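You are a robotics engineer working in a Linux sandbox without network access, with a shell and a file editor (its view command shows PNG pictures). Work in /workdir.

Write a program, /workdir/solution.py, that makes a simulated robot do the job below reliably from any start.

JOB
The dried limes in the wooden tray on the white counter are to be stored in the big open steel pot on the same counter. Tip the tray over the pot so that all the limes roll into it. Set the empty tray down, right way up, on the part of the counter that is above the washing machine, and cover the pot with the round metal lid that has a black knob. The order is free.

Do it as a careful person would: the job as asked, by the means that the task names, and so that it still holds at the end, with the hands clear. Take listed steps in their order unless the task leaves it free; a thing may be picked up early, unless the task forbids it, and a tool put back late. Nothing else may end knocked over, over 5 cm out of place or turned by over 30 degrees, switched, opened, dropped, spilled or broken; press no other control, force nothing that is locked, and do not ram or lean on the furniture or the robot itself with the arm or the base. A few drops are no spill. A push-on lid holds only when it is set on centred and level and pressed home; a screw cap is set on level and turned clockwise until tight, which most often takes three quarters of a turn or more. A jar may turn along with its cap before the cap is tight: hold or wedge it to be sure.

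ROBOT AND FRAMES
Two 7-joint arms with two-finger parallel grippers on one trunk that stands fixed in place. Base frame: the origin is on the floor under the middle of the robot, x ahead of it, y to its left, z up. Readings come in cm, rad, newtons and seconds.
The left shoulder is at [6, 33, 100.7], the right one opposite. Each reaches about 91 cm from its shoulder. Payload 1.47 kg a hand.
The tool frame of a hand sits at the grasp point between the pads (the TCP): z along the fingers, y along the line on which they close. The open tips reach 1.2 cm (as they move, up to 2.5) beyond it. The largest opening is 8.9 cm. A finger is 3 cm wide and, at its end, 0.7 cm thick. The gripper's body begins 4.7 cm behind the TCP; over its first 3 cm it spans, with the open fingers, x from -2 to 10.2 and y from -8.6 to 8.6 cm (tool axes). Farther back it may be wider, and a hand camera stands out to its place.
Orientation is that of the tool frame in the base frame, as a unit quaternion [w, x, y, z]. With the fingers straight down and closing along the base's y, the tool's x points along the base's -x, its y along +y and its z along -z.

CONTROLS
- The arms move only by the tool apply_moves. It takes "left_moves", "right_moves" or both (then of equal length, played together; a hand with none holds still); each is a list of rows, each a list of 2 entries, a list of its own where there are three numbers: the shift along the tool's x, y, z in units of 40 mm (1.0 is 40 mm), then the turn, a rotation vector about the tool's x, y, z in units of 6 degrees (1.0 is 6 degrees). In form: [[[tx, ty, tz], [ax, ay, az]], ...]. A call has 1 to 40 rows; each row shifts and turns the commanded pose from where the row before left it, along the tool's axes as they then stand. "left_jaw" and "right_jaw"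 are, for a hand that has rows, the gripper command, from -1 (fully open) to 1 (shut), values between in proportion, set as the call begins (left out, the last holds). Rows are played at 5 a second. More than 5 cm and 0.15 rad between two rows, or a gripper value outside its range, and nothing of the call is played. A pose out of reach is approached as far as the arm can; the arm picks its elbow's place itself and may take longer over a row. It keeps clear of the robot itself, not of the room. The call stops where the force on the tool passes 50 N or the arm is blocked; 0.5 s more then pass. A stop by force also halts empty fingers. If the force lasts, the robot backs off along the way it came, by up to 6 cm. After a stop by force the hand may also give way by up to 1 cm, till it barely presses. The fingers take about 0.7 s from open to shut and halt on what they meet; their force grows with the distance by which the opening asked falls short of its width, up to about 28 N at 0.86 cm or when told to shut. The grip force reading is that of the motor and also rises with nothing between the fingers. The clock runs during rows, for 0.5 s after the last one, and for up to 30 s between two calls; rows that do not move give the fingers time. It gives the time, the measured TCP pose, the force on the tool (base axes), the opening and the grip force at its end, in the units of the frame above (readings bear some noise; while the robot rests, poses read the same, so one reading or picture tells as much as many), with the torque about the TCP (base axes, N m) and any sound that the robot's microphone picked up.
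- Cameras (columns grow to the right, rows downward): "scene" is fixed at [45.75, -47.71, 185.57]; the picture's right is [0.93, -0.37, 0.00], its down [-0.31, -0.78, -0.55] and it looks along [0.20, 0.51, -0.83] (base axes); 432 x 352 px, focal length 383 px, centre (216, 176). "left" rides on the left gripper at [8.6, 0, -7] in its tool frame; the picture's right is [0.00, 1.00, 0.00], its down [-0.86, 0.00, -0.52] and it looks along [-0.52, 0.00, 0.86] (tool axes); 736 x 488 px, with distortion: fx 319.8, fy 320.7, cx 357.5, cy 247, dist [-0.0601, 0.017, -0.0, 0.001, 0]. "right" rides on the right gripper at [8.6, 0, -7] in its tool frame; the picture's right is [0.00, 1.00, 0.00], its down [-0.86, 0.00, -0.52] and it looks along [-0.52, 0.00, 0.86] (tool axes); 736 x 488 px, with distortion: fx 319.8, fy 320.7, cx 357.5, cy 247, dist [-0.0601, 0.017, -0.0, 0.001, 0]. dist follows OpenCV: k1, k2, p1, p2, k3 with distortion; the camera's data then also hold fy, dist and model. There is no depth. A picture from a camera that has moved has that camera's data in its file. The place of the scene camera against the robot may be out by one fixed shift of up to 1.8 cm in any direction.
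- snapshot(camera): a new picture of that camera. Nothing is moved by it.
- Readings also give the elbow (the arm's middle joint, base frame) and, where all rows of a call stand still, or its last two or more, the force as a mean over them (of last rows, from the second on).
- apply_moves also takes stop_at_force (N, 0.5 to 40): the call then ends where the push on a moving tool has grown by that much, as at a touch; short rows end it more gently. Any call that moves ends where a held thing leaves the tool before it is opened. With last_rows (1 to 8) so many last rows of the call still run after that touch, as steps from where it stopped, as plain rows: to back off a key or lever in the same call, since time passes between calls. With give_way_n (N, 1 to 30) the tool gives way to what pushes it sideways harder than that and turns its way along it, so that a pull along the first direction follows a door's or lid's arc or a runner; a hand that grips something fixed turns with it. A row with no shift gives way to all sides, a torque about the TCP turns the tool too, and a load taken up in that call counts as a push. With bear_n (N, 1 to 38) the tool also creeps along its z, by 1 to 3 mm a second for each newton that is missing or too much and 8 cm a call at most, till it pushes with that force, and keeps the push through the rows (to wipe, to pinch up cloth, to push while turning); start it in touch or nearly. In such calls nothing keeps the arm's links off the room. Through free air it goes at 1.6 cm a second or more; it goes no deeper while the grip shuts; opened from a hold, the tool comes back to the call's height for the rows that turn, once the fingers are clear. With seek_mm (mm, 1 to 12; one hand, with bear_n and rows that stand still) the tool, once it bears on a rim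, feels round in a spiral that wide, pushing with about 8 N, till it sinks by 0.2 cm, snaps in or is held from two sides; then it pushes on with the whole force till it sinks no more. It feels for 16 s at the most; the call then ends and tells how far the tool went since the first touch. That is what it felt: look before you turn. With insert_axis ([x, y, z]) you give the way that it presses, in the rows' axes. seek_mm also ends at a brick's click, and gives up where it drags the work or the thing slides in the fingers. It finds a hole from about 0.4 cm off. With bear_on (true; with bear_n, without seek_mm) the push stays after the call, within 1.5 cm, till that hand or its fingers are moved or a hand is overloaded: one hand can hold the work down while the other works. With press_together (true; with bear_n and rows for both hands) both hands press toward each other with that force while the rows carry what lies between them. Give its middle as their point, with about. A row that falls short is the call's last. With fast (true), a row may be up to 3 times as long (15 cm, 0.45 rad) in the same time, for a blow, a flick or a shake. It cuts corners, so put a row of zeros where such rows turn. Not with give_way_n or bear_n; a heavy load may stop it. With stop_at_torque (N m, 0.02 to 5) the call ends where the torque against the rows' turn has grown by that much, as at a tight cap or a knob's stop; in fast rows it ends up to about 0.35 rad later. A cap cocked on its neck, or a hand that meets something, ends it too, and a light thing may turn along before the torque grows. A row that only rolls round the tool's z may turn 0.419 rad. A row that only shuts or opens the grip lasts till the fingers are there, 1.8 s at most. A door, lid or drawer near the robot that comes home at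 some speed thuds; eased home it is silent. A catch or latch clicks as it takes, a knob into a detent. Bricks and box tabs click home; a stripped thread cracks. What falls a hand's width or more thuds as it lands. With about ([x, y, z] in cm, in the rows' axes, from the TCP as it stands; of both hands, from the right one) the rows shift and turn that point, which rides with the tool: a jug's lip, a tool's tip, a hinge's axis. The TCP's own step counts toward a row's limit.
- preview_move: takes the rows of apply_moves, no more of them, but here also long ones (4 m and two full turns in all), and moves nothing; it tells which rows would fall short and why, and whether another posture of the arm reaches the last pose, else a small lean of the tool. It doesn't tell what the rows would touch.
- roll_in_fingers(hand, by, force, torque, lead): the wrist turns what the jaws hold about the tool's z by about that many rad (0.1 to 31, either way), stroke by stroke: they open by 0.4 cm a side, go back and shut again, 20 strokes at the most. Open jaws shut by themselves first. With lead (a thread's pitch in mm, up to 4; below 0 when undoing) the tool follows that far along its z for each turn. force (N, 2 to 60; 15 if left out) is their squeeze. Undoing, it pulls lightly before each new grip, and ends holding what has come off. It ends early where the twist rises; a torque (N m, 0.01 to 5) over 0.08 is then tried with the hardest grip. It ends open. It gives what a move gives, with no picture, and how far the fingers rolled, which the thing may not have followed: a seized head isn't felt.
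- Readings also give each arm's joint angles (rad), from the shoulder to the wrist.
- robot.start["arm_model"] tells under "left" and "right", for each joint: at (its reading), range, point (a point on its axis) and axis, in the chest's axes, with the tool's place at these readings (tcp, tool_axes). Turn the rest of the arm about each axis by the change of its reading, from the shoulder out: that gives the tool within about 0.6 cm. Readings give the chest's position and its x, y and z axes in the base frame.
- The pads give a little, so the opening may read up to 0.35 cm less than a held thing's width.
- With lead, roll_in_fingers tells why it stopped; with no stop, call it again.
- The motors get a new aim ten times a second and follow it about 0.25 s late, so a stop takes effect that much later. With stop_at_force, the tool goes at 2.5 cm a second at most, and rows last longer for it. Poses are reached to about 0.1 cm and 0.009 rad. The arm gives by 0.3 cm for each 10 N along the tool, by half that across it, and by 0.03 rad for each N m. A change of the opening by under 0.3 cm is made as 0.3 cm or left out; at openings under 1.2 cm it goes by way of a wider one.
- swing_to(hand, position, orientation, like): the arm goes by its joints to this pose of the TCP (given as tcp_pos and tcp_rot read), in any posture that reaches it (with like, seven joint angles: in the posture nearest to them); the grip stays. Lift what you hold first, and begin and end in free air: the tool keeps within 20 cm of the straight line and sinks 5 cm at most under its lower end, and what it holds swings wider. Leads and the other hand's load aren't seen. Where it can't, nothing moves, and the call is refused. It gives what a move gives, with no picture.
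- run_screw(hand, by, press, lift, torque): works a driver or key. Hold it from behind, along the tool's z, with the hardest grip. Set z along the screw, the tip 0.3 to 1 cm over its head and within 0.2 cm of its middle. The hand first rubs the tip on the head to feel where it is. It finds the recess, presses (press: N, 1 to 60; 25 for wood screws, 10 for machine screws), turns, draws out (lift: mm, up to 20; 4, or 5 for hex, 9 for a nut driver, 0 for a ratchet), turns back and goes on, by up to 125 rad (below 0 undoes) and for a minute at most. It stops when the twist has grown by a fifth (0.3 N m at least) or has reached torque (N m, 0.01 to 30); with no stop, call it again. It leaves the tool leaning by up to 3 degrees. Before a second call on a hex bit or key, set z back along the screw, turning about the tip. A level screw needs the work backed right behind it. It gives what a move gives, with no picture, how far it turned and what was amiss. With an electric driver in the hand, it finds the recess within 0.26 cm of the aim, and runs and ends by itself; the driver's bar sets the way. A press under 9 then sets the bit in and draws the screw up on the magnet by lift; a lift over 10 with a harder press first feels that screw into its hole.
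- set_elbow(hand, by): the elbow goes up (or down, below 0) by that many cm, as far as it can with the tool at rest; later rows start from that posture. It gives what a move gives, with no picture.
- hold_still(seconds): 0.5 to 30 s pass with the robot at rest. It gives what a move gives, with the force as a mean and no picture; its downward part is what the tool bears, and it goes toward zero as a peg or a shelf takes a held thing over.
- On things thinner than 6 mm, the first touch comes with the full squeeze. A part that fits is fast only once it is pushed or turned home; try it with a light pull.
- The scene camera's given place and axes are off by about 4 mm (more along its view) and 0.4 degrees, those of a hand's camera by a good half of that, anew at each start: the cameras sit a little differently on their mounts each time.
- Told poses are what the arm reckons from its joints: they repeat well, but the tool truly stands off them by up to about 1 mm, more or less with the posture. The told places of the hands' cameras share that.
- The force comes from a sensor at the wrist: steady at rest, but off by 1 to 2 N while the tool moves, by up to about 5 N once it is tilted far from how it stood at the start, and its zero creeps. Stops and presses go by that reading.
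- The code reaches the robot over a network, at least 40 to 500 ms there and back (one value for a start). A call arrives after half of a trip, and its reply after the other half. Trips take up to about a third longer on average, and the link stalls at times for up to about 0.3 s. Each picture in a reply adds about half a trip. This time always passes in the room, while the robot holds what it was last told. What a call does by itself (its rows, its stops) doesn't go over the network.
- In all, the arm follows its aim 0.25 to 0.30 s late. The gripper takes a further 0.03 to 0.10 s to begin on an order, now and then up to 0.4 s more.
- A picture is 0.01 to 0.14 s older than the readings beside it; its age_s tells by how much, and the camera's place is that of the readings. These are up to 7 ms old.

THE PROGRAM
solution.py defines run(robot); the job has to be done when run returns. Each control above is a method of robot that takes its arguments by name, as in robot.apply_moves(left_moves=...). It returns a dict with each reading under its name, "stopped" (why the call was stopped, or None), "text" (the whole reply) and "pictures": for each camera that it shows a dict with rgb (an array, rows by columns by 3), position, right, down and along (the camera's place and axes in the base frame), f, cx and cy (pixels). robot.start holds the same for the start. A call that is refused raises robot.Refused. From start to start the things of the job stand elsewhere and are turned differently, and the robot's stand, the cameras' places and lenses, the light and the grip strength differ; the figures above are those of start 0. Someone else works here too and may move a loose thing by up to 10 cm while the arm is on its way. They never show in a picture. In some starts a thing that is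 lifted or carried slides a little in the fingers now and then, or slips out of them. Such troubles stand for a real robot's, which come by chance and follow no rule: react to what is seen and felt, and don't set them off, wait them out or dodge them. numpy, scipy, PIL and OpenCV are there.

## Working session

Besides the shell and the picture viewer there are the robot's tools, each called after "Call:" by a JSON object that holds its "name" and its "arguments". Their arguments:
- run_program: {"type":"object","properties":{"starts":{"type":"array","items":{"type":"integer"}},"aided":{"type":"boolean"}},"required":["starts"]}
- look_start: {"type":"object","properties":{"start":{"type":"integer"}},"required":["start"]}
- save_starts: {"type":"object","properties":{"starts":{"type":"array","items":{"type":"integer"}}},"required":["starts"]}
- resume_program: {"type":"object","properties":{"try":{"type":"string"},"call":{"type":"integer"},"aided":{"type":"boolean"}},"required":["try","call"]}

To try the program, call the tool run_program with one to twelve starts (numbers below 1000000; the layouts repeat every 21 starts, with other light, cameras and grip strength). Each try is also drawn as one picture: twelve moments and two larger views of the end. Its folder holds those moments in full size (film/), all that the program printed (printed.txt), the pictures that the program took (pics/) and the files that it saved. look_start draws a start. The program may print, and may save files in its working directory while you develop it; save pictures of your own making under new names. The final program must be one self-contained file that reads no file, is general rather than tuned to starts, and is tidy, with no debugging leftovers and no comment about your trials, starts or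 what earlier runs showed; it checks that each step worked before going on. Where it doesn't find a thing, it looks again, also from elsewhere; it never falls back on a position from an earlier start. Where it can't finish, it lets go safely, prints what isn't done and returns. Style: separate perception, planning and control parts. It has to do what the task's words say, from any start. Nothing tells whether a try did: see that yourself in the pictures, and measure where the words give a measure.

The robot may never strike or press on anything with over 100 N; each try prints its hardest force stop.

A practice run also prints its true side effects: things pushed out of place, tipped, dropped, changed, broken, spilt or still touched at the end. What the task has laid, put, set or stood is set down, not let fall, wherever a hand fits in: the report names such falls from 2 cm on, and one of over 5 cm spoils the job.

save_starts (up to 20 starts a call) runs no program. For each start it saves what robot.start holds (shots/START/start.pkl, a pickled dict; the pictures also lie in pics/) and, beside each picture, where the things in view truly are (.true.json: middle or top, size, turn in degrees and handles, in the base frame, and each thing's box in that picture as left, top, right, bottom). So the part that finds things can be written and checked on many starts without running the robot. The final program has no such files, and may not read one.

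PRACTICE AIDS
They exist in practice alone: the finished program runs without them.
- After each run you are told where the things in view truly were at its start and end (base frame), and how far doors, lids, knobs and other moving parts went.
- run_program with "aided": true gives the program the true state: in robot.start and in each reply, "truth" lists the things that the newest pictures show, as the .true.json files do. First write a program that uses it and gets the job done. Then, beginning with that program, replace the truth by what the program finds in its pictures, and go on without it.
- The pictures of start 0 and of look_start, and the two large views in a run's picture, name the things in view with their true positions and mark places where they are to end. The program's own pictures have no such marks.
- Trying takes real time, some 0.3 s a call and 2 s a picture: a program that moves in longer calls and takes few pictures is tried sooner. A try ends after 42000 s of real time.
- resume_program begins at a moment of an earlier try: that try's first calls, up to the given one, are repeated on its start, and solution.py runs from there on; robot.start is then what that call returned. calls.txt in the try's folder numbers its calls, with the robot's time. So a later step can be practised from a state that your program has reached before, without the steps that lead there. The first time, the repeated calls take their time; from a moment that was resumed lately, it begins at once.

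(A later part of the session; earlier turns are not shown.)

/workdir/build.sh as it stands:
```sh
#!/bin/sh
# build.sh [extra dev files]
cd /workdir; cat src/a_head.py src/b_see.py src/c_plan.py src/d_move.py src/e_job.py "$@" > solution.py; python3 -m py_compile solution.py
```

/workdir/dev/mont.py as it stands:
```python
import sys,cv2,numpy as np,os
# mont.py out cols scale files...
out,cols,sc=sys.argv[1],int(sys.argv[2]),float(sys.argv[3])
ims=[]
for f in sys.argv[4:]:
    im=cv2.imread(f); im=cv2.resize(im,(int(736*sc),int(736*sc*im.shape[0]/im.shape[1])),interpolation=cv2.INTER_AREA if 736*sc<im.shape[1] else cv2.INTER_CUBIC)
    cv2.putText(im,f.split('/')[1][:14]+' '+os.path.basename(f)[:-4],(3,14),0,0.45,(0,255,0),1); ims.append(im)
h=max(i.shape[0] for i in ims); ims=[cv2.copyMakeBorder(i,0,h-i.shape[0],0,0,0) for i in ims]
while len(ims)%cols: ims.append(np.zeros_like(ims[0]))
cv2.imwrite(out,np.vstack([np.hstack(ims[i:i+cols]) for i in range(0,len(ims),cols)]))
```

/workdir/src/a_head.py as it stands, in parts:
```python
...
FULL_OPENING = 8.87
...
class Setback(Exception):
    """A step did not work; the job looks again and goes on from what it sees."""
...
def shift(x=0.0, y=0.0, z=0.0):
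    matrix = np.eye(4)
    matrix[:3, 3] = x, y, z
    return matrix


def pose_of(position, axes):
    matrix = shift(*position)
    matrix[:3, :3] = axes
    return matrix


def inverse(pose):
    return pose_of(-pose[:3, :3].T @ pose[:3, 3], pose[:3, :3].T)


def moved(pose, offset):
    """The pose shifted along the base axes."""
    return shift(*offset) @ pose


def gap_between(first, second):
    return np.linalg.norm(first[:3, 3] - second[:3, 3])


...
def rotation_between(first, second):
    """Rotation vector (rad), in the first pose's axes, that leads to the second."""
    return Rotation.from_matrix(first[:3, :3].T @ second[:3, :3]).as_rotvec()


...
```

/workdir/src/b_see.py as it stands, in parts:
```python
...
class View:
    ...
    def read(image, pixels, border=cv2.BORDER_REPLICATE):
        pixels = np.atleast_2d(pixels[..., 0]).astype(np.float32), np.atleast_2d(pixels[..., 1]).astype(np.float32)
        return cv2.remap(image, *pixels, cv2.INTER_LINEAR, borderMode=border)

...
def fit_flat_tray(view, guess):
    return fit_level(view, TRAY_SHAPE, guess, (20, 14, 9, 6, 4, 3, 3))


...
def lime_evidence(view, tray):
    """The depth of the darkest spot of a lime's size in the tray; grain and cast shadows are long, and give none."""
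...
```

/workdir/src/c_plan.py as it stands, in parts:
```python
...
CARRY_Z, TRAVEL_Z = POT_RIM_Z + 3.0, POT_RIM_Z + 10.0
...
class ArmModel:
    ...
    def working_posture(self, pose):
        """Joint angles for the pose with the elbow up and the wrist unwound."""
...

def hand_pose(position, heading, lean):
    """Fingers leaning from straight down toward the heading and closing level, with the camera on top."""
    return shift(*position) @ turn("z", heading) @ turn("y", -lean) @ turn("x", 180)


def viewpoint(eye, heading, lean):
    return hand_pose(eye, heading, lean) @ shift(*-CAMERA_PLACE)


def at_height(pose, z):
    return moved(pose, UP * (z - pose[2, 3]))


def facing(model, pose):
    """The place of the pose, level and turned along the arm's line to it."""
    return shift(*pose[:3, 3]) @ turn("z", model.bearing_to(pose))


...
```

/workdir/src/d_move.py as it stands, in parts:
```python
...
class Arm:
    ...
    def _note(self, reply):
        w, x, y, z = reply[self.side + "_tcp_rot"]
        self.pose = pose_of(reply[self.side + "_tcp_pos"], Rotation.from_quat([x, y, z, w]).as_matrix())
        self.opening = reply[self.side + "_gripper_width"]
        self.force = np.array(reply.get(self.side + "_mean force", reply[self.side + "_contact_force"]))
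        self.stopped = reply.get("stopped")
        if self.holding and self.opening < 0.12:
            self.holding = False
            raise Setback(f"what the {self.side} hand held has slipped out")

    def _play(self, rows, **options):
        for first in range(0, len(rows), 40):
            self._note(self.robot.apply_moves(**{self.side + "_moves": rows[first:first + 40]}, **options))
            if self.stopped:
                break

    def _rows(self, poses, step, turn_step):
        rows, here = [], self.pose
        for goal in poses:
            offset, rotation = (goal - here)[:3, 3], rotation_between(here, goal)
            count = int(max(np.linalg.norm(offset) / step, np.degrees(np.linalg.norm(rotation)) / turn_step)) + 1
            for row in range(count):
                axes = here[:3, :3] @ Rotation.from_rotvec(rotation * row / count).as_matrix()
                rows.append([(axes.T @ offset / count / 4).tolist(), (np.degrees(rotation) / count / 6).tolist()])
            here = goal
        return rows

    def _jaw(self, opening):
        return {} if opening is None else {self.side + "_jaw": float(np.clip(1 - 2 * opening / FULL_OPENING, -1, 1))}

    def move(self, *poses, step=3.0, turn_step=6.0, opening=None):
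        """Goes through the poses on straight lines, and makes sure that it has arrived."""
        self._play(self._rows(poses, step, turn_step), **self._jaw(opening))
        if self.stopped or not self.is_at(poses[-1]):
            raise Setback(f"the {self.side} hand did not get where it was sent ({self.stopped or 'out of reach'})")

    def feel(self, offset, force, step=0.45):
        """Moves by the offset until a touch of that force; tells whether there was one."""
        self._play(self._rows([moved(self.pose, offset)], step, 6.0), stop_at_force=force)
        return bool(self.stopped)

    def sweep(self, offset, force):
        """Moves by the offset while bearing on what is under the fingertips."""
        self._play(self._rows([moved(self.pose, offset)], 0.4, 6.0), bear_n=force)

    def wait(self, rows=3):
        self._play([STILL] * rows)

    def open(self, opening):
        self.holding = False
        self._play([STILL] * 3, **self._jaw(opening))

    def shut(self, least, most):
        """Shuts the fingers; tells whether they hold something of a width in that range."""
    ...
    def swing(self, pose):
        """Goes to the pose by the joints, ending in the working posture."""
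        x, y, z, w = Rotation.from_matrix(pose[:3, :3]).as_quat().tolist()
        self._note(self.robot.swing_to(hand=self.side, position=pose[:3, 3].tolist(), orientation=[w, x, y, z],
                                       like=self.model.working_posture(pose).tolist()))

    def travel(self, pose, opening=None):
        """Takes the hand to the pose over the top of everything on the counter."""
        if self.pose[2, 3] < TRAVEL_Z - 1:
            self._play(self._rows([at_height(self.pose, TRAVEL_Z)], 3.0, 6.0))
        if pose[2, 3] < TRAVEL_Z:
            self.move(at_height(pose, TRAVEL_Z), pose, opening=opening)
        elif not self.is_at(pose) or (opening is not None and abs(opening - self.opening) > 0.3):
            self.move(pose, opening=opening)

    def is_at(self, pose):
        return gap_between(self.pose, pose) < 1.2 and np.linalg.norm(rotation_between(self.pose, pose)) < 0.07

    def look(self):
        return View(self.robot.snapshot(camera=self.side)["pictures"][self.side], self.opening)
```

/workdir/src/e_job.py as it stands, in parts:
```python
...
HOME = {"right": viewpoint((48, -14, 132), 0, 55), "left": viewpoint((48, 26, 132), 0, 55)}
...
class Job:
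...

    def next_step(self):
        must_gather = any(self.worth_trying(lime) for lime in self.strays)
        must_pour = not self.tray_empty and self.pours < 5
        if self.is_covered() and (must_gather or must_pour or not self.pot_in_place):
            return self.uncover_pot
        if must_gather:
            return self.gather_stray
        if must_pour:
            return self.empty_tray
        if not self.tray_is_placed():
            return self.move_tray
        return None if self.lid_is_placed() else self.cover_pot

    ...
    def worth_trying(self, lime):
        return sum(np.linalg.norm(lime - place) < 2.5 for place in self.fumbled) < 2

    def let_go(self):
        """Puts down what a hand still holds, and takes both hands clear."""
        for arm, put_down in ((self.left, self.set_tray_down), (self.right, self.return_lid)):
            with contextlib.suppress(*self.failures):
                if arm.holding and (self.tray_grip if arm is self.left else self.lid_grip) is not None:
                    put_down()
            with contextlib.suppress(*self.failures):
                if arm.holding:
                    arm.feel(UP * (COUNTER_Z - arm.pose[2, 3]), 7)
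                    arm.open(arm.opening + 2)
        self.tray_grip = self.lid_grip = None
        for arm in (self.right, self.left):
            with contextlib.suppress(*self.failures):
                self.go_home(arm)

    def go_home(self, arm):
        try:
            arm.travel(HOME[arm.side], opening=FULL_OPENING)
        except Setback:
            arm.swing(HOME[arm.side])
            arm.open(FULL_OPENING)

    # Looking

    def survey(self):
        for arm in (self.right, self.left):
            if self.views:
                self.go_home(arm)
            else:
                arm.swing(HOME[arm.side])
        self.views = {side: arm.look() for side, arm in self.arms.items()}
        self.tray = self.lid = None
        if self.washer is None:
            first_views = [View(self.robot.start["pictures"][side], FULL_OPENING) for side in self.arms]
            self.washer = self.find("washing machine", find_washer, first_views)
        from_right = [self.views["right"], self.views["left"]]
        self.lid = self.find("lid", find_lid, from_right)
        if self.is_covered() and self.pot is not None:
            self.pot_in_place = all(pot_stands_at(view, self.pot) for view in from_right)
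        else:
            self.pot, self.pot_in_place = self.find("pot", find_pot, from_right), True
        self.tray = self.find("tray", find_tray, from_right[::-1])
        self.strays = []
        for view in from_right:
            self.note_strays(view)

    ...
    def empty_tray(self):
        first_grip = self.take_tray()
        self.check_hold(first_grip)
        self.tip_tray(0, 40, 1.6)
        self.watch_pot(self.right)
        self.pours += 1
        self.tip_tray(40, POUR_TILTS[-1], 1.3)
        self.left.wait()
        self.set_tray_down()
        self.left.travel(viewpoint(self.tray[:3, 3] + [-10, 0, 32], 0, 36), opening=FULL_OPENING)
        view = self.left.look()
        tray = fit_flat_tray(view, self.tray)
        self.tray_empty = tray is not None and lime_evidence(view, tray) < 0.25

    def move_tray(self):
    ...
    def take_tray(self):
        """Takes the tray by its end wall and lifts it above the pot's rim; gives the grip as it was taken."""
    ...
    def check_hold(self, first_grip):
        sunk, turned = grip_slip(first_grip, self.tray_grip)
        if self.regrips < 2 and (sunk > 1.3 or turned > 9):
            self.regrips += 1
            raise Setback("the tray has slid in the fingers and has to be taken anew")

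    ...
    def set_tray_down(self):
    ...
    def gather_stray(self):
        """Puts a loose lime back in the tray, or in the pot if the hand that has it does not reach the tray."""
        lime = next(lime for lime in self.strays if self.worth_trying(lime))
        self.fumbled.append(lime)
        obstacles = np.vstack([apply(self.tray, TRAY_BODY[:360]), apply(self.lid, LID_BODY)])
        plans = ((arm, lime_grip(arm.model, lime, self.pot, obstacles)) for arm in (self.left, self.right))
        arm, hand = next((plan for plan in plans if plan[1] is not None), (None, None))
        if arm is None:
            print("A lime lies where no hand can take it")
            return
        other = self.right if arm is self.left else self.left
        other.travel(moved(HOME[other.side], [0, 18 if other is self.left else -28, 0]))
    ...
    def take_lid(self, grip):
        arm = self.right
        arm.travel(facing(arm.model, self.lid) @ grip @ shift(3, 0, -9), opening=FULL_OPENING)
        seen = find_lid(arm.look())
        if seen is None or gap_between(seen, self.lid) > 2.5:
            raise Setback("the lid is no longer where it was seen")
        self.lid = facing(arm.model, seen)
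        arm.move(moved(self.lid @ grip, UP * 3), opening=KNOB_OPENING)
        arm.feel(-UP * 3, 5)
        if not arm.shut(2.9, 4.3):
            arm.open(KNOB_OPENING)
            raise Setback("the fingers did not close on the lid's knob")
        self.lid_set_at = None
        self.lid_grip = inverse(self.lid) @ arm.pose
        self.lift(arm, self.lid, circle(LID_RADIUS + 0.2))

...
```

```bash
cd /workdir && python3 - <<'EOF'
p='src/d_move.py'; s=open(p).read()
s=s.replace('''        self.opening = reply[self.side + "_gripper_width"]
        self.force = np.array(reply.get(self.side + "_mean force", reply[self.side + "_contact_force"]))
''','''        self.joints = np.array(reply[self.side + "_joint angles"])
        self.opening = reply[self.side + "_gripper_width"]
''')
old=s[s.index("    def _rows(self, poses"):s.index("    def _jaw(")]
s=s.replace(old,'''    def _follow(self, waypoints, **options):
        self._play([[(inverse(here) @ goal)[:3, 3] / 4, np.degrees(rotation_between(here, goal)) / 6]
                    for here, goal in zip([self.pose] + waypoints, waypoints)], **options)

''')
s=s.replace('''            self._note(self.robot.apply_moves(**{self.side + "_moves": rows[first:first + 40]}, **options))
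''','''            moves = {self.side + "_moves": np.array(rows[first:first + 40]).tolist()}
            self._note(self.robot.apply_moves(**moves, **options))
''')
old=s[s.index("    def move(self"):s.index("    def wait(")]
s=s.replace(old,'''    def move(self, *poses, step=3.0, turn_step=6.0, opening=None):
        """Goes through the poses on straight lines, and makes sure that it has arrived.

        Near a singular posture the joints may lag and end the call; the rest is then tried once more at half the pace.
        """
        waypoints = subdivided([self.pose, *poses], step, turn_step)
        self._follow(waypoints, **self._jaw(opening))
        if self.stopped and "blocked" in self.stopped:
            reached = np.argmin([gap_between(self.pose, waypoint) for waypoint in waypoints])
            self._follow(subdivided([self.pose, *waypoints[reached:]], step / 2, turn_step / 2))
        if self.stopped or not self.is_at(poses[-1]):
            raise Setback(f"the {self.side} hand did not get where it was sent ({self.stopped or 'out of reach'})")

    def feel(self, offset, force, step=0.45):
        """Moves by the offset until a touch of that force; tells whether there was one."""
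        self._follow(subdivided([self.pose, moved(self.pose, offset)], step), stop_at_force=force)
        return bool(self.stopped)

    def sweep(self, offset, force):
        """Moves by the offset while bearing on what is under the fingertips."""
        self._follow(subdivided([self.pose, moved(self.pose, offset)], 0.4), bear_n=force)

''')
s=s.replace('''            self._play(self._rows([at_height(self.pose, TRAVEL_Z)], 3.0, 6.0))
''','''            self._follow(subdivided([self.pose, at_height(self.pose, TRAVEL_Z)], 3.0))
''')
s=s.replace('''    def is_at(self, pose):''','''    def is_wound_up(self):
        return np.abs(self.joints - self.model.working_posture(self.pose)).max() > 0.6

    def is_at(self, pose):''')
open(p,'w').write(s)

p='src/c_plan.py'; s=open(p).read()
s=s.replace('''def hand_pose(''','''def subdivided(poses, step, turn_step=6.0):
    """Waypoints from the first pose through the others, no farther apart than the steps."""
    waypoints = []
    for here, goal in zip(poses, poses[1:]):
        offset, rotation = (goal - here)[:3, 3], rotation_between(here, goal)
        count = int(max(np.linalg.norm(offset) / step, np.degrees(np.linalg.norm(rotation)) / turn_step)) + 1
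        waypoints += [moved(here, offset * share) @ pose_of((0, 0, 0), Rotation.from_rotvec(rotation * share).as_matrix())
                      for share in np.arange(1, count + 1) / count]
    return waypoints


def hand_pose(''',1)
open(p,'w').write(s)

p='src/e_job.py'; s=open(p).read()
s=s.replace('''        try:
            arm.travel(HOME[arm.side], opening=FULL_OPENING)
        except Setback:
            arm.swing(HOME[arm.side])
            arm.open(FULL_OPENING)
''','''        with contextlib.suppress(Setback):
            arm.travel(HOME[arm.side], opening=FULL_OPENING)
        if not arm.is_at(HOME[arm.side]) or arm.is_wound_up():
            arm.swing(HOME[arm.side])
''')
s=s.replace('''        arm.travel(facing(arm.model, self.lid) @ grip @ shift(3, 0, -9), opening=FULL_OPENING)
''','''        self.go_home(arm)
        arm.swing(facing(arm.model, self.lid) @ grip @ shift(3, 0, -9))
''')
# inspection as its own step
s=s.replace('''        self.set_tray_down()
        self.left.travel(viewpoint(self.tray[:3, 3] + [-10, 0, 32], 0, 36), opening=FULL_OPENING)
        view = self.left.look()
        tray = fit_flat_tray(view, self.tray)
        self.tray_empty = tray is not None and lime_evidence(view, tray) < 0.25
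''','''        self.tray_empty = None
        self.set_tray_down()
        self.inspect_tray()

    def inspect_tray(self):
        self.left.travel(viewpoint(self.tray[:3, 3] + [-10, 0, 32], 0, 36), opening=FULL_OPENING)
        view = self.left.look()
        tray = fit_flat_tray(view, self.tray)
        if tray is None:
            raise Setback("the tray is no longer where it was seen")
        self.tray_empty = bool(lime_evidence(view, tray) < 0.25)
''')
s=s.replace('''    def next_step(self):
''','''    def next_step(self):
        if self.tray_empty is None:
            return self.inspect_tray
''')
s=s.replace('''        self.strays = []
        for view in from_right:''','''        for view in from_right:''')
s=s.replace('''        lime = next(lime for lime in self.strays if self.worth_trying(lime))
''','''        lime = self.strays.pop(next(index for index, lime in enumerate(self.strays) if self.worth_trying(lime)))
''')
s=s.replace('''        first_grip = self.take_tray()
        self.check_hold(first_grip)
''','''        self.check_hold(self.take_tray())
''')
open(p,'w').write(s)
EOF
./build.sh dev/hook.py
```

```text
(no output)
```

Call:
{"name": "run_program", "arguments": {"starts": [2,7,8,9,10,11,12,13], "aided": true}}

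```text
start 2: the program ran to its end; ended at 131 s after 55 calls; force stops 0; side effects: none; picture: runs/025_start2/film.png
truly, at the start (base frame, cm): dried lime tray middle [76.0, 33.0, 89.5], turned 0.0 degrees; festive pot middle [82.0, 5.0, 94.0], turned 0.0 degrees; dried lime middle [83.0, 41.8, 89.0], turned 179.0 degrees; dried lime middle [74.0, 41.3, 88.8], turned 74.0 degrees; dried lime middle [68.6, 43.0, 89.1], turned -167.0 degrees; dried lime middle [78.8, 36.8, 89.1], turned 144.0 degrees; dried lime middle [74.6, 36.4, 88.8], turned -17.0 degrees; dried lime middle [69.3, 38.9, 88.8], turned 133.0 degrees; dried lime middle [83.0, 32.5, 89.3], turned 171.0 degrees; dried lime middle [78.8, 33.3, 89.1], turned -108.0 degrees; dried lime middle [74.0, 33.1, 89.3], turned -174.0 degrees; dried lime middle [68.7, 32.1, 88.9], turned 157.0 degrees; dried lime middle [82.7, 28.2, 89.3], turned -6.0 degrees; dried lime middle [77.1, 28.4, 88.9], turned -91.0 degrees; dried lime middle [74.6, 28.4, 88.8], turned -140.0 degrees; dried lime middle [69.2, 29.2, 88.9], turned -179.0 degrees
truly, at the end (base frame, cm): dried lime tray middle [78.6, 29.3, 89.5], turned 90.0 degrees; festive pot middle [82.0, 5.0, 94.0], turned 0.0 degrees; festive pot lid middle [82.0, 4.3, 102.9], turned 93.0 degrees; washer power button middle [58.5, -18.5, 78.5], slid to -0.0 (shut 0.0, open 0.3)
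truly, parts that move: washer power button slides from 0 (shut) to 3 (open) mm: -0 at the start, -0 to -0 on the way, -0 at the end
Done.

start 7: the program ran to its end; ended at 125 s after 55 calls; force stops 0; side effects: none; picture: runs/025_start7/film.png
truly, at the start (base frame, cm): dried lime tray middle [76.0, 33.0, 89.5], turned 0.0 degrees; festive pot middle [82.0, 5.0, 94.0], turned 0.0 degrees; dried lime middle [83.0, 41.8, 89.0], turned 179.0 degrees; dried lime middle [74.0, 41.3, 88.8], turned 74.0 degrees; dried lime middle [68.6, 43.0, 89.1], turned -167.0 degrees; dried lime middle [78.8, 36.8, 89.1], turned 144.0 degrees; dried lime middle [74.6, 36.4, 88.8], turned -17.0 degrees; dried lime middle [69.3, 38.9, 88.8], turned 133.0 degrees; dried lime middle [83.0, 32.5, 89.3], turned 171.0 degrees; dried lime middle [78.8, 33.3, 89.1], turned -108.0 degrees; dried lime middle [74.0, 33.1, 89.3], turned -174.0 degrees; dried lime middle [68.7, 32.1, 88.9], turned 157.0 degrees; dried lime middle [82.7, 28.2, 89.3], turned -6.0 degrees; dried lime middle [77.1, 28.4, 88.9], turned -91.0 degrees; dried lime middle [74.6, 28.4, 88.8], turned -140.0 degrees; dried lime middle [69.2, 29.2, 88.9], turned -179.0 degrees
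truly, at the end (base frame, cm): dried lime tray middle [78.8, 29.0, 89.5], turned 90.0 degrees; festive pot middle [82.0, 5.0, 94.0], turned 0.0 degrees; counter above the washer top [84.0, 13.0, 87.5], turned 0.0 degrees; festive pot lid middle [81.9, 4.9, 102.9], turned 103.0 degrees; washer power button middle [58.5, -18.5, 78.5], slid to -0.0 (shut 0.0, open 0.3)
truly, parts that move: washer power button slides from 0 (shut) to 3 (open) mm: -0 at the start, -0 to -0 on the way, -0 at the end
Done.

start 8: the program ran to its end; ended at 121 s after 55 calls; force stops 0; side effects: none; picture: runs/025_start8/film.png
truly, at the start (base frame, cm): dried lime tray middle [76.0, 33.0, 89.5], turned 0.0 degrees; festive pot middle [82.0, 5.0, 94.0], turned 0.0 degrees; dried lime middle [83.0, 41.8, 89.0], turned 179.0 degrees; dried lime middle [74.0, 41.3, 88.8], turned 74.0 degrees; dried lime middle [68.6, 43.0, 89.1], turned -167.0 degrees; dried lime middle [78.8, 36.8, 89.1], turned 144.0 degrees; dried lime middle [74.6, 36.4, 88.8], turned -17.0 degrees; dried lime middle [69.3, 38.9, 88.8], turned 133.0 degrees; dried lime middle [83.0, 32.5, 89.3], turned 171.0 degrees; dried lime middle [78.8, 33.3, 89.1], turned -108.0 degrees; dried lime middle [74.0, 33.1, 89.3], turned -174.0 degrees; dried lime middle [68.7, 32.1, 88.9], turned 157.0 degrees; dried lime middle [82.7, 28.2, 89.3], turned -6.0 degrees; dried lime middle [77.1, 28.4, 88.9], turned -91.0 degrees; dried lime middle [74.6, 28.4, 88.8], turned -140.0 degrees; dried lime middle [69.2, 29.2, 88.9], turned -179.0 degrees
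truly, at the end (base frame, cm): dried lime tray middle [77.8, 29.3, 89.5], turned 90.0 degrees; festive pot middle [82.0, 5.0, 94.0], turned 0.0 degrees; festive pot lid middle [81.7, 4.9, 102.9], turned -78.0 degrees; washer power button middle [58.5, -18.5, 78.5], slid to -0.0 (shut 0.0, open 0.3)
truly, parts that move: washer power button slides from 0 (shut) to 3 (open) mm: -0 at the start, -0 to -0 on the way, -0 at the end
Done.

start 9: the program ran to its end; ended at 171 s after 72 calls; force stops 0; side effects: none; picture: runs/025_start9/film.png
truly, at the start (base frame, cm): dried lime tray middle [71.0, 38.0, 89.5], turned 0.0 degrees; festive pot middle [77.0, 10.0, 94.0], turned 0.0 degrees; dried lime middle [78.0, 46.8, 89.0], turned 179.0 degrees; dried lime middle [69.0, 46.3, 88.8], turned 74.0 degrees; dried lime middle [63.6, 48.0, 89.1], turned -167.0 degrees; dried lime middle [73.8, 41.8, 89.1], turned 144.0 degrees; dried lime middle [69.6, 41.4, 88.8], turned -17.0 degrees; dried lime middle [64.3, 43.9, 88.8], turned 133.0 degrees; dried lime middle [78.0, 37.5, 89.3], turned 171.0 degrees; dried lime middle [73.8, 38.3, 89.1], turned -108.0 degrees; dried lime middle [69.0, 38.1, 89.3], turned -174.0 degrees; dried lime middle [63.7, 37.1, 88.9], turned 157.0 degrees; dried lime middle [77.7, 33.2, 89.3], turned -6.0 degrees; dried lime middle [72.1, 33.4, 88.9], turned -91.0 degrees; dried lime middle [69.6, 33.4, 88.8], turned -140.0 degrees; dried lime middle [64.2, 34.2, 88.9], turned -179.0 degrees
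truly, at the end (base frame, cm): dried lime tray middle [72.8, 32.7, 89.5], turned 90.0 degrees; festive pot middle [77.0, 10.1, 94.0], turned 0.0 degrees; counter above the washer top [79.0, 18.0, 87.5], turned 0.0 degrees; festive pot lid middle [76.8, 9.9, 102.9], turned -174.0 degrees; washer power button middle [53.5, -13.5, 78.5], slid to -0.0 (shut 0.0, open 0.3)
truly, parts that move: washer power button slides from 0 (shut) to 3 (open) mm: -0 at the start, -0 to -0 on the way, -0 at the end
Setback: the tray does not lie in the hand as it should
Done.

start 10: the program ran to its end; ended at 179 s after 82 calls; force stops 0; side effects: none; picture: runs/025_start10/film.png
truly, at the start (base frame, cm): dried lime tray middle [71.0, 33.0, 89.5], turned 0.0 degrees; festive pot middle [77.0, 5.0, 94.0], turned 0.0 degrees; dried lime middle [78.0, 41.8, 89.0], turned 179.0 degrees; dried lime middle [69.0, 41.3, 88.8], turned 74.0 degrees; dried lime middle [63.6, 43.0, 89.1], turned -167.0 degrees; dried lime middle [73.8, 36.8, 89.1], turned 144.0 degrees; dried lime middle [69.6, 36.4, 88.8], turned -17.0 degrees; dried lime middle [64.3, 38.9, 88.8], turned 133.0 degrees; dried lime middle [78.0, 32.5, 89.3], turned 171.0 degrees; dried lime middle [73.8, 33.3, 89.1], turned -108.0 degrees; dried lime middle [69.0, 33.1, 89.3], turned -174.0 degrees; dried lime middle [63.7, 32.1, 88.9], turned 157.0 degrees; dried lime middle [77.7, 28.2, 89.3], turned -6.0 degrees; dried lime middle [72.1, 28.4, 88.9], turned -91.0 degrees; dried lime middle [69.6, 28.4, 88.8], turned -140.0 degrees; dried lime middle [64.2, 29.2, 88.9], turned -179.0 degrees
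truly, at the end (base frame, cm): dried lime tray middle [72.7, 29.4, 89.5], turned 90.0 degrees; festive pot middle [77.0, 5.0, 94.0], turned 0.0 degrees; counter above the washer top [79.0, 13.0, 87.5], turned 0.0 degrees; festive pot lid middle [76.6, 5.2, 102.9], turned -71.0 degrees; washer power button middle [53.5, -18.5, 78.5], slid to -0.0 (shut 0.0, open 0.3)
truly, parts that move: washer power button slides from 0 (shut) to 3 (open) mm: -0 at the start, -0 to -0 on the way, -0 at the end
Setback: the tray is no longer where it was seen
Done.

start 11: the program ran to its end; ended at 153 s after 68 calls; force stops 0; side effects: none; picture: runs/025_start11/film.png
truly, at the start (base frame, cm): dried lime tray middle [71.0, 28.0, 89.5], turned 0.0 degrees; festive pot middle [77.0, 0.0, 94.0], turned 0.0 degrees; dried lime middle [78.0, 36.8, 89.0], turned 179.0 degrees; dried lime middle [69.0, 36.3, 88.8], turned 74.0 degrees; dried lime middle [63.6, 38.0, 89.1], turned -167.0 degrees; dried lime middle [73.8, 31.8, 89.1], turned 144.0 degrees; dried lime middle [69.6, 31.4, 88.8], turned -17.0 degrees; dried lime middle [64.3, 33.9, 88.8], turned 133.0 degrees; dried lime middle [78.0, 27.5, 89.3], turned 171.0 degrees; dried lime middle [73.8, 28.3, 89.1], turned -108.0 degrees; dried lime middle [69.0, 28.1, 89.3], turned -174.0 degrees; dried lime middle [63.7, 27.1, 88.9], turned 157.0 degrees; dried lime middle [77.7, 23.2, 89.3], turned -6.0 degrees; dried lime middle [72.1, 23.4, 88.9], turned -91.0 degrees; dried lime middle [69.6, 23.4, 88.8], turned -140.0 degrees; dried lime middle [64.2, 24.2, 88.9], turned -179.0 degrees
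truly, at the end (base frame, cm): dried lime tray middle [73.7, 24.2, 89.5], turned 90.0 degrees; festive pot middle [77.0, 0.0, 94.0], turned 0.0 degrees; counter above the washer top [79.0, 8.0, 87.5], turned 0.0 degrees; festive pot lid middle [76.9, 0.0, 102.9], turned 119.0 degrees; washer power button middle [53.5, -23.5, 78.5], slid to -0.0 (shut 0.0, open 0.3); washer programme dial middle [52.1, -15.2, 76.1], turned to 0.0 degrees (shut 0.0, open 240.0)
truly, parts that move: washer power button slides from 0 (shut) to 3 (open) mm: -0 at the start, -0 to -0 on the way, -0 at the end; washer programme dial turns from 0 (shut) to 240 (open) degrees: 0 at the start, 0 to 0 on the way, 0 at the end
Setback: what the left hand held has slipped out
Done.

start 12: the program ran to its end; ended at 114 s after 54 calls; force stops 0; side effects: none; picture: runs/025_start12/film.png
truly, at the start (base frame, cm): dried lime tray middle [71.0, 33.0, 89.5], turned 0.0 degrees; festive pot middle [77.0, 5.0, 94.0], turned 0.0 degrees; dried lime middle [78.0, 41.8, 89.0], turned 179.0 degrees; dried lime middle [69.0, 41.3, 88.8], turned 74.0 degrees; dried lime middle [63.6, 43.0, 89.1], turned -167.0 degrees; dried lime middle [73.8, 36.8, 89.1], turned 144.0 degrees; dried lime middle [69.6, 36.4, 88.8], turned -17.0 degrees; dried lime middle [64.3, 38.9, 88.8], turned 133.0 degrees; dried lime middle [78.0, 32.5, 89.3], turned 171.0 degrees; dried lime middle [73.8, 33.3, 89.1], turned -108.0 degrees; dried lime middle [69.0, 33.1, 89.3], turned -174.0 degrees; dried lime middle [63.7, 32.1, 88.9], turned 157.0 degrees; dried lime middle [77.7, 28.2, 89.3], turned -6.0 degrees; dried lime middle [72.1, 28.4, 88.9], turned -91.0 degrees; dried lime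 middle [69.6, 28.4, 88.8], turned -140.0 degrees; dried lime middle [64.2, 29.2, 88.9], turned -179.0 degrees
truly, at the end (base frame, cm): dried lime tray middle [72.7, 30.2, 89.5], turned 90.0 degrees; festive pot middle [77.0, 5.0, 94.0], turned 0.0 degrees; festive pot lid middle [76.7, 4.9, 102.9], turned -159.0 degrees; boiler reset button middle [81.2, -5.4, 146.4], slid to -0.0 (shut 0.0, open 0.3); washer power button middle [53.5, -18.5, 78.5], slid to -0.0 (shut 0.0, open 0.3); boiler radiator heat knob middle [80.2, -6.1, 150.6], turned to 90.0 degrees (shut 0.0, open 180.0)
truly, parts that move: boiler reset button slides from 0 (shut) to 3 (open) mm: -0 at the start, -0 to -0 on the way, -0 at the end; washer power button slides from 0 (shut) to 3 (open) mm: -0 at the start, -0 to -0 on the way, -0 at the end; boiler radiator heat knob turns from 0 (shut) to 180 (open) degrees: 90 at the start, 90 to 90 on the way, 90 at the end
Done.

start 13: the program ran to its end; ended at 132 s after 55 calls; force stops 0; side effects: none; picture: runs/025_start13/film.png
truly, at the start (base frame, cm): dried lime tray middle [71.0, 33.0, 89.5], turned 0.0 degrees; festive pot middle [77.0, 5.0, 94.0], turned 0.0 degrees; dried lime middle [78.0, 41.8, 89.0], turned 179.0 degrees; dried lime middle [69.0, 41.3, 88.8], turned 74.0 degrees; dried lime middle [63.6, 43.0, 89.1], turned -167.0 degrees; dried lime middle [73.8, 36.8, 89.1], turned 144.0 degrees; dried lime middle [69.6, 36.4, 88.8], turned -17.0 degrees; dried lime middle [64.3, 38.9, 88.8], turned 133.0 degrees; dried lime middle [78.0, 32.5, 89.3], turned 171.0 degrees; dried lime middle [73.8, 33.3, 89.1], turned -108.0 degrees; dried lime middle [69.0, 33.1, 89.3], turned -174.0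 degrees; dried lime middle [63.7, 32.1, 88.9], turned 157.0 degrees; dried lime middle [77.7, 28.2, 89.3], turned -6.0 degrees; dried lime middle [72.1, 28.4, 88.9], turned -91.0 degrees; dried lime middle [69.6, 28.4, 88.8], turned -140.0 degrees; dried lime middle [64.2, 29.2, 88.9], turned -179.0 degrees
truly, at the end (base frame, cm): dried lime tray middle [72.7, 29.3, 89.5], turned 90.0 degrees; festive pot middle [77.0, 5.0, 94.0], turned 0.0 degrees; festive pot lid middle [76.8, 4.9, 102.9], turned -173.0 degrees; washer power button middle [53.5, -18.5, 78.5], slid to -0.0 (shut 0.0, open 0.3)
truly, parts that move: washer power button slides from 0 (shut) to 3 (open) mm: -0 at the start, -0 to -0 on the way, -0 at the end
Done.
```

```bash
cd /workdir && echo == 9; grep -m1 -B12 -A3 ">> Set" runs/025_start9/log.txt | sed -E 's/ q [-0-9. ]* w/ w/' | cut -c1-160; echo == 10; grep -m1 -B4 -A10 ">> Set" runs/025_start10/log.txt | sed -E 's/ q [-0-9. ]* w/ w/' | cut -c1-160; grep "lime_ev\|held_tray" runs/025_start10/log.txt; echo == 11;  grep -m1 -B3 ">> Set" runs/025_start11/log.txt | sed -E 's/ q [-0-9. ]* w/ w/' | cut -c1-160; grep "stop_at_force=[34]\|bear" runs/025_start11/log.txt | cut -c1-80; echo == 2; grep -B3 -A4 held_lid runs/025_start2/log.txt | sed -E 's/ q [-0-9. ]* w/ w/' | cut -c1-160; grep find_pot runs/025_start2/log.txt | tail -2; grep find_lid runs/025_start2/log.txt | tail -2
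```

```text
== 9
6 apply l 16 left_jaw=0.50 t 18.4 [70.74, 51.43, 99.8] f [0.6, 0.1, -0.5] w 2.19  
7 snap left ('tray', [71.0, 38.0, 89.5], 0.0, 0) (' pot', [77.0, 10.0, 94.0], 0.0, 0)
     fit_flat_tray [71.24, 38.22, 87.5] yaw -0.1 tilt 0.0 | z87.64 [0.06, -0.03, 0.14, 0.2] s1.00 v0.56
8 apply l 2 t 20.1 [70.75, 51.44, 95.4] f [0.7, -0.4, -0.3] w 2.19  
9 apply l 11 stop_at_force=4.00 t 23.1 [70.71, 51.51, 90.89] f [0.6, -0.3, 1.2] w 2.19  
10 apply l 5 left_jaw=1.00 t 25.4 [70.71, 51.47, 90.86] f [0.5, -1.63, 1.61] w 0.27  
11 apply l 4 t 27.8 [70.75, 51.48, 92.42] f [2.0, 0.6, 2.5] w 0.27  
12 apply l 12 t 31.9 [70.84, 51.54, 106.7] f [0.5, -0.1, -4.2] w 1.24  
13 snap right ('tray', [71.2, 40.8, 96.5], 1.0, 33) (' pot', [77.0, 10.0, 94.0], 0.0, 0)
     find_pot [77.22, 10.58, 100.5] yaw 3.0 tilt 0.0 | z100.39 [0.22, 0.38, -0.11, 0.0] s0.94 v1.00
     held_tray None | z99.72 [-4.13, 6.36, 0.27, 2.76, -0.41] s0.45 v1.00
14 apply l 11 t 36.2 [70.72, 51.52, 92.85] f [0.5, -0.6, -0.8] w 0.27  
>> Setback: the tray does not lie in the hand as it should
15 apply l 12 stop_at_force=7.00 t 37.7 [70.81, 51.55, 92.87] f [0.3, -0.4, -0.5] w 0.27 stopped in row 3 (left hand): the force on the tool changed  
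16 apply l 3 left_jaw=0.49 t 39.3 [70.72, 51.55, 92.87] f [0.59, -0.24, -0.5] w 2.28  
17 apply r 13 right_jaw=-1.00 t 43.0 [48.77, -14.07, 120.95] f [0.0, -0.1, 0.2] w 8.87  
== 10
27 apply l 5 t 76.5 [59.45, 29.1, 110.37] f [0.0, -0.5, -0.3] w 2.2  
28 apply l 16 left_jaw=-1.00 t 80.6 [59.67, 29.55, 108.91] f [0.0, -0.1, 0.2] w 8.88  
29 snap left ('tray', [80.7, 30.9, 89.5], 91.0, 0) (' pot', [77.0, 5.0, 94.0], 0.0, 0)
     fit_flat_tray None | z87.62 [2.25, 1.69, 0.12, 1.06] s0.38 v1.00
>> Setback: the tray is no longer where it was seen
30 apply r 13 right_jaw=-1.00 t 84.5 [48.77, -14.15, 120.85] f [-0.5, 0.0, 0.5] w 8.88  
31 apply l 1 t 85.6 [59.63, 29.45, 110.51] f [-0.5, -0.3, 0.0] w 8.88  
32 apply l 6 left_jaw=-1.00 t 87.8 [48.8, 26.06, 120.89] f [-0.3, -0.2, 0.4] w 8.88  
33 snap left ('tray', [80.7, 30.9, 89.5], 91.0, 0) (' pot', [77.0, 5.0, 94.0], 0.0, 0)
34 snap right ('tray', [80.7, 30.9, 89.5], 91.0, 0) (' pot', [77.0, 5.0, 94.0], 0.0, 0)
     find_lid [69.04, -15.72, 87.5] yaw 0.0 tilt 0.0 | z87.40 [0.04, 0.08, -0.1, 0.0] s0.94 v1.00
     find_pot [77.14, 5.39, 100.5] yaw 0.0 tilt 0.0 | z100.73 [0.14, -0.01, 0.23, 0.0] s0.99 v1.00
     fit_flat_tray [80.48, 31.36, 87.5] yaw 90.9 tilt 0.0 | z87.68 [0.08, 0.16, 0.18, 0.93] s0.98 v1.00
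     find_strays [] 
     find_strays [] 
     held_tray [-0.27, 13.26, 2.76] yaw -0.0 tilt 155.2 | z103.70 [-1.01, -0.29, 0.33, -0.47, -0.41] s0.94 v1.00
     held_tray [-0.31, 13.26, 2.71] yaw -0.0 tilt 154.9 | z104.45 [0.34, 0.3, -0.04, -0.05, 0.29] s0.88 v1.00
     lime_evidence 0.15802239 
     held_tray [-0.58, 13.24, 3.05] yaw -0.0 tilt 155.1 | z103.60 [-0.11, -0.19, -0.03, -0.27, 0.08] s0.88 v1.00
     held_tray [-0.6, 13.24, 2.99] yaw -0.0 tilt 155.0 | z104.49 [-0.16, 0.13, -0.02, -0.07, 0.02] s0.80 v1.00
== 11
10 apply l 5 left_jaw=1.00 t 23.4 [70.78, 41.21, 90.8] f [0.62, -0.48, 1.75] w 0.27  
11 apply l 4 t 25.1 [70.72, 41.24, 92.17] f [-0.4, -0.6, -3.7] w 0.33  
12 apply l 12 t 28.4 [70.72, 41.32, 106.89] f [-0.3, 0.3, -0.2] w 0.0 stopped in row 12 (left hand): the held thing left the tool; 
>> Setback: what the left hand held has slipped out
9 apply l 11 stop_at_force=4.00 t 21.4 [70.83, 41.25, 90.85] f [-0.1, 0.4, 1.6] 
22 apply l 11 stop_at_force=4.00 t 48.7 [70.83, 45.27, 90.83] f [0.2, 0.7, 1.7] 
== 2
     find_pot [82.64, 5.18, 100.5] yaw -3.0 tilt 0.0 | z99.87 [0.84, -0.22, -0.63, 0.0] s0.96 v1.00
46 apply r 17 t 115.9 [81.52, 4.97, 109.13] f [-1.4, 0.6, -4.6] w 3.45  
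47 snap right ('tray', [78.6, 29.3, 89.5], 90.0, 0) (' pot', [82.0, 5.0, 94.0], 0.0, 0)
     held_lid [-0.06, -0.2, 6.95] yaw -0.1 tilt 124.0 | z102.19 [-0.58, 0.24, -1.32, -2.94] s0.76 v0.58
48 apply r 1 t 117.5 [81.87, 4.45, 108.59] f [-1.5, 1.1, -5.0] w 3.45  
49 apply r 14 stop_at_force=8.00 t 120.3 [81.89, 4.46, 106.94] f [-0.9, 1.2, -1.8] w 3.39 stopped in row 11 (right hand): the force on the tool change 
50 apply r 3 right_jaw=-0.47 t 122.7 [81.89, 4.46, 106.94] f [-1.48, 0.97, -1.84] w 6.51  
51 apply r 2 t 123.9 [81.95, 4.39, 110.89] f [-1.5, 0.8, -2.1] w 6.51  
     find_pot [82.21, 5.06, 100.5] yaw 0.0 tilt 0.0 | z100.54 [0.01, 0.46, 0.04, 0.0] s1.00 v0.90
     find_pot [82.64, 5.18, 100.5] yaw -3.0 tilt 0.0 | z99.87 [0.84, -0.22, -0.63, 0.0] s0.96 v1.00
     find_lid [71.24, -15.31, 87.5] yaw 0.0 tilt 0.0 | z87.21 [-0.56, -0.31, -0.29, 0.0] s0.80 v0.74
     find_lid [82.46, 4.28, 100.5] yaw 0.0 tilt 0.0 | z100.35 [-0.14, 0.48, -0.15, 0.0] s0.93 v1.00
```

```bash
cd /workdir && ls runs/025_start9/pics | grep png | tr '\n' ' '; grep -A30 ">> Set" runs/025_start9/log.txt | grep -A12 "stop_at_force=4" | sed -E 's/ q [-0-9. ]* w/ w/' | cut -c1-150; for s in 2 7 8 9 10 11 12 13; do echo -n "$s: "; grep -m1 -A2 "left_jaw=1.00" runs/025_start$s/log.txt | sed -E 's/.* f (\[[^]]*\]).* w ([0-9.]*).*/\1 \2/' | tr '\n' ' '; grep -m1 -A3 "left_jaw=1.00" runs/025_start$s/log.txt | tail -1 | cut -c14-65; done
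```

```text
000_left.png 000_right.png 000_scene.png 004_left.png 005_right.png 009_left.png 017_right.png 027_left.png 028_right.png 032_left.png 040_right.png 043_right.png 052_right.png 063_left.png 068_left.png 069_right.png 071_right.png 075_right.png 082_left.png 085_right.png 093_left.png 094_right.png 26 apply l 11 stop_at_force=4.00 t 61.6 [70.79, 51.43, 90.86] f [1.8, -0.2, 1.3] w 2.16  
27 apply l 5 left_jaw=1.00 t 63.8 [70.74, 51.47, 90.83] f [0.92, -0.57, 2.1] w 0.32  
28 apply l 4 t 65.6 [70.75, 51.5, 92.17] f [0.6, -0.1, -4.7] w 0.32  
29 apply l 12 t 69.7 [70.81, 51.6, 106.84] f [0.4, -0.2, -4.7] w 0.32  
30 snap right ('tray', [70.9, 38.1, 105.3], -1.0, 1) (' pot', [77.0, 10.0, 94.0], 0.0, 0)
     find_pot [77.14, 10.51, 100.5] yaw 0.0 tilt 0.0 | z100.48 [0.14, 0.31, -0.02, 0.0] s0.99 v1.00
     held_tray [-0.28, 13.18, 3.28] yaw 0.1 tilt 154.1 | z103.25 [-1.13, 0.62, 0.26, -0.05, 0.27] s0.93 v1.00
31 apply l 34 t 77.8 [70.29, 34.18, 118.19] f [1.0, -0.4, -4.7] w 0.32  
32 snap right ('tray', [78.5, 26.0, 111.1], 26.0, 40) (' pot', [77.0, 10.0, 94.0], 0.0, 0)
     find_pot [77.1, 10.47, 100.5] yaw 0.0 tilt 0.0 | z100.66 [0.1, -0.53, 0.16, 0.0] s0.98 v1.00
33 apply l 40 t 87.9 [70.17, 19.39, 121.47] f [2.8, -1.7, -3.4] w 0.32  
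34 apply l 26 t 94.0 [60.9, 11.87, 117.2] f [2.0, -2.5, -3.3] w 0.32  
35 apply l 3 t 95.5 [60.9, 11.84, 117.18] f [2.31, -2.36, -3.22] w 0.32  
2: [0.12, -0.97, 1.8] 0.27 [0.3, -0.1, -3.6] 0.33 [0.2, -0.2, -3.9] 0.33  ('tray', [76.1, 33.2, 105.2], 0.0, 1) (' pot', [82.
7: [-0.48, 0.94, 0.9] 0.27 [-0.3, 0.3, -3.0] 0.3 [-0.4, 0.7, -3.0] 0.3  ('tray', [76.0, 32.9, 105.3], 1.0, 1) (' pot', [82.
8: [-0.11, -0.74, 0.87] 0.3 [-0.7, -0.7, -3.4] 0.33 [-0.3, -0.3, -3.2] 0.33  ('tray', [76.2, 33.4, 105.2], 0.0, 1) (' pot', [82.
9: [0.5, -1.63, 1.61] 0.27 [2.0, 0.6, 2.5] 0.27 [0.5, -0.1, -4.2] 1.24  ('tray', [71.2, 40.8, 96.5], 1.0, 33) (' pot', [77.
10: [0.11, -0.3, 2.59] 0.28 [-0.2, 0.0, -3.6] 0.32 [-0.3, -0.4, -3.9] 0.32  ('tray', [71.1, 33.8, 105.1], 0.0, 1) (' pot', [77.
11: [0.62, -0.48, 1.75] 0.27 [-0.4, -0.6, -3.7] 0.33 [-0.3, 0.3, -0.2] 0.0 hat the left hand held has slipped out
12: [-0.15, 0.49, 0.08] 0.28 [0.0, 0.3, -4.4] 0.31 [0.2, 0.0, -4.9] 0.31  ('tray', [71.1, 33.1, 105.2], 1.0, 1) (' pot', [77.
13: [-0.43, -0.58, 2.16] 0.29 [-0.2, -0.9, -3.6] 0.32 [-0.6, 0.0, -3.8] 0.32  ('tray', [71.2, 33.1, 105.1], 0.0, 1) (' pot', [77.
```

```bash
cd /workdir && python3 dev/mont.py v/a.png 2 0.8 runs/025_start9/pics/009_left.png runs/025_start9/pics/017_right.png runs/025_start9/pics/032_left.png runs/025_start9/pics/040_right.png
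```

```text
(no output)
```

View /workdir/v/a.png

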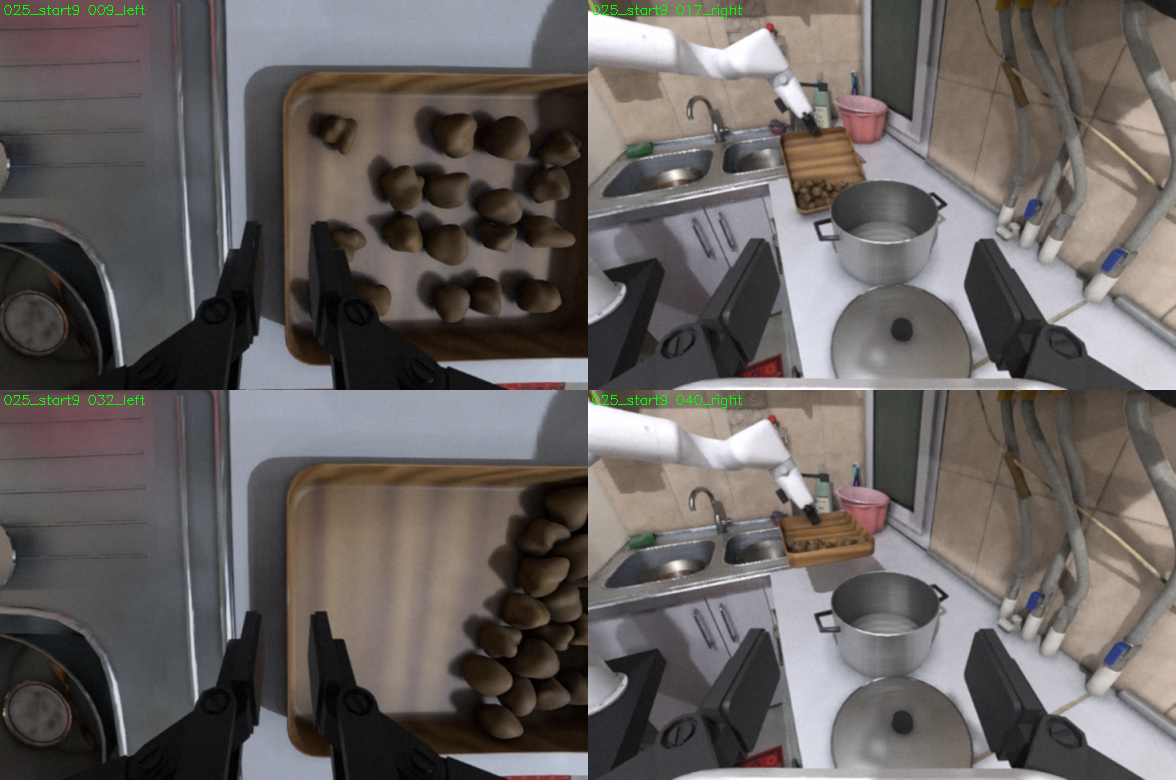

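```bash
cd /workdir && grep -B14 -A2 held_lid runs/025_start2/log.txt | sed -E 's/ f \[[^]]*\]//' | cut -c1-140; for s in 7 8 10; do grep -B2 -A2 held_lid runs/025_start$s/log.txt | sed -E 's/ f \[[^]]*\]//' | grep -v snap| cut -c1-120;  grep find_pot runs/025_start$s/log.txt | tail -2 | head -1; done
```

```text
     find_strays [] 
37 apply r 10 right_jaw=-1.00 t 96.2 [48.84, -14.03, 120.9] q -0.2 -0.7 0.5 2.3 -0.0 0.5 0.5 w 8.88  
38 swing r 0 t 99.0 [64.62, -17.29, 100.31] q 0.1 0.1 0.2 2.4 0.1 -0.4 -0.1 w 8.88  
39 snap right ('tray', [78.6, 29.3, 89.5], 90.0, 0) (' pot', [82.0, 5.0, 94.0], 0.0, 0)
     find_lid [71.24, -15.31, 87.5] yaw 0.0 tilt 0.0 | z87.21 [-0.56, -0.31, -0.29, 0.0] s0.80 v0.74
40 apply r 3 right_jaw=-0.47 t 101.0 [70.57, -15.45, 96.1] q 0.2 0.4 0.1 2.1 0.1 -0.4 -0.2 w 6.48  
41 apply r 7 stop_at_force=5.00 t 103.2 [70.52, -15.48, 93.09] q 0.2 0.5 0.2 2.1 0.1 -0.5 -0.2 w 6.48  
42 apply r 5 right_jaw=1.00 t 105.4 [70.51, -15.46, 93.12] q 0.2 0.5 0.2 2.1 0.1 -0.5 -0.2 w 3.75  
43 apply r 4 t 107.0 [70.5, -15.43, 94.59] q 0.2 0.4 0.2 2.1 0.1 -0.5 -0.2 w 3.75  
44 apply r 13 t 111.3 [69.39, -17.87, 109.03] q -0.1 0.1 0.4 2.1 0.0 -0.1 -0.1 w 3.75  
45 snap left ('tray', [78.6, 29.3, 89.5], 90.0, 0) (' pot', [82.0, 5.0, 94.0], 0.0, 0)
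     find_pot [82.64, 5.18, 100.5] yaw -3.0 tilt 0.0 | z99.87 [0.84, -0.22, -0.63, 0.0] s0.96 v1.00
46 apply r 17 t 115.9 [81.52, 4.97, 109.13] q 0.4 0.8 0.1 1.1 -0.2 0.3 0.1 w 3.45  
47 snap right ('tray', [78.6, 29.3, 89.5], 90.0, 0) (' pot', [82.0, 5.0, 94.0], 0.0, 0)
     held_lid [-0.06, -0.2, 6.95] yaw -0.1 tilt 124.0 | z102.19 [-0.58, 0.24, -1.32, -2.94] s0.76 v0.58
48 apply r 1 t 117.5 [81.87, 4.45, 108.59] q 0.4 0.8 0.1 1.1 -0.2 0.2 0.1 w 3.45  
49 apply r 14 stop_at_force=8.00 t 120.3 [81.89, 4.46, 106.94] q 0.4 0.8 0.1 1.1 -0.2 0.2 0.1 w 3.39 stopped in row 11 (right hand): the for
46 apply r 16 t 111.5 [81.66, 4.58, 108.92] q 0.4 0.8 0.0 1.1 -0.0 0.2 0.0 w 3.76  
     held_lid [-0.6, 0.07, 6.57] yaw -0.2 tilt 122.2 | z102.37 [-0.06, -0.03, -1.03, -1.32] s0.92 v0.59
48 apply r 1 t 112.7 [81.64, 4.74, 108.48] q 0.5 0.8 0.0 1.1 -0.1 0.2 0.0 w 3.76  
49 apply r 14 stop_at_force=8.00 t 116.0 [81.7, 4.77, 106.04] q 0.5 0.8 0.0 1.1 -0.1 0.2 0.0 w 3.76 stopped in row 14 (r
     find_pot [82.31, 4.91, 100.5] yaw 0.0 tilt 0.0 | z99.95 [0.51, -0.09, -0.55, 0.0] s1.00 v0.92
46 apply r 16 t 108.1 [81.36, 4.58, 109.24] q 0.4 0.8 0.1 1.1 -0.1 0.2 0.1 w 3.77  
     held_lid [-0.6, -0.29, 6.32] yaw 0.4 tilt 122.5 | z102.94 [-0.14, 0.24, -0.69, -1.52] s0.92 v0.62
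48 apply r 1 t 109.4 [81.23, 4.72, 108.52] q 0.4 0.8 0.1 1.1 -0.1 0.2 0.1 w 3.77  
49 apply r 14 stop_at_force=8.00 t 112.7 [81.28, 4.73, 106.14] q 0.4 0.8 0.1 1.2 -0.1 0.2 0.1 w 3.77 stopped in row 13 (
     find_pot [81.96, 5.08, 100.5] yaw 0.0 tilt 0.0 | z100.33 [0.16, -0.32, -0.17, 0.0] s1.00 v0.87
74 apply r 16 t 167.1 [76.56, 5.01, 109.19] q 0.2 0.6 0.4 1.3 -0.6 0.3 0.4 w 3.72  
     held_lid [-0.56, -0.25, 6.1] yaw 0.0 tilt 126.1 | z103.10 [-0.06, 0.38, -0.39, -1.28] s0.96 v0.61
76 apply r 1 t 168.6 [76.35, 5.08, 108.66] q 0.2 0.6 0.4 1.3 -0.6 0.3 0.4 w 3.72  
77 apply r 14 stop_at_force=8.00 t 171.9 [76.29, 4.93, 106.26] q 0.2 0.6 0.4 1.4 -0.6 0.2 0.4 w 3.72 stopped in row 13 (
     find_pot [77.05, 5.32, 100.5] yaw 0.0 tilt 0.0 | z100.68 [-0.35, 0.32, 0.18, 0.0] s1.00 v0.96
```

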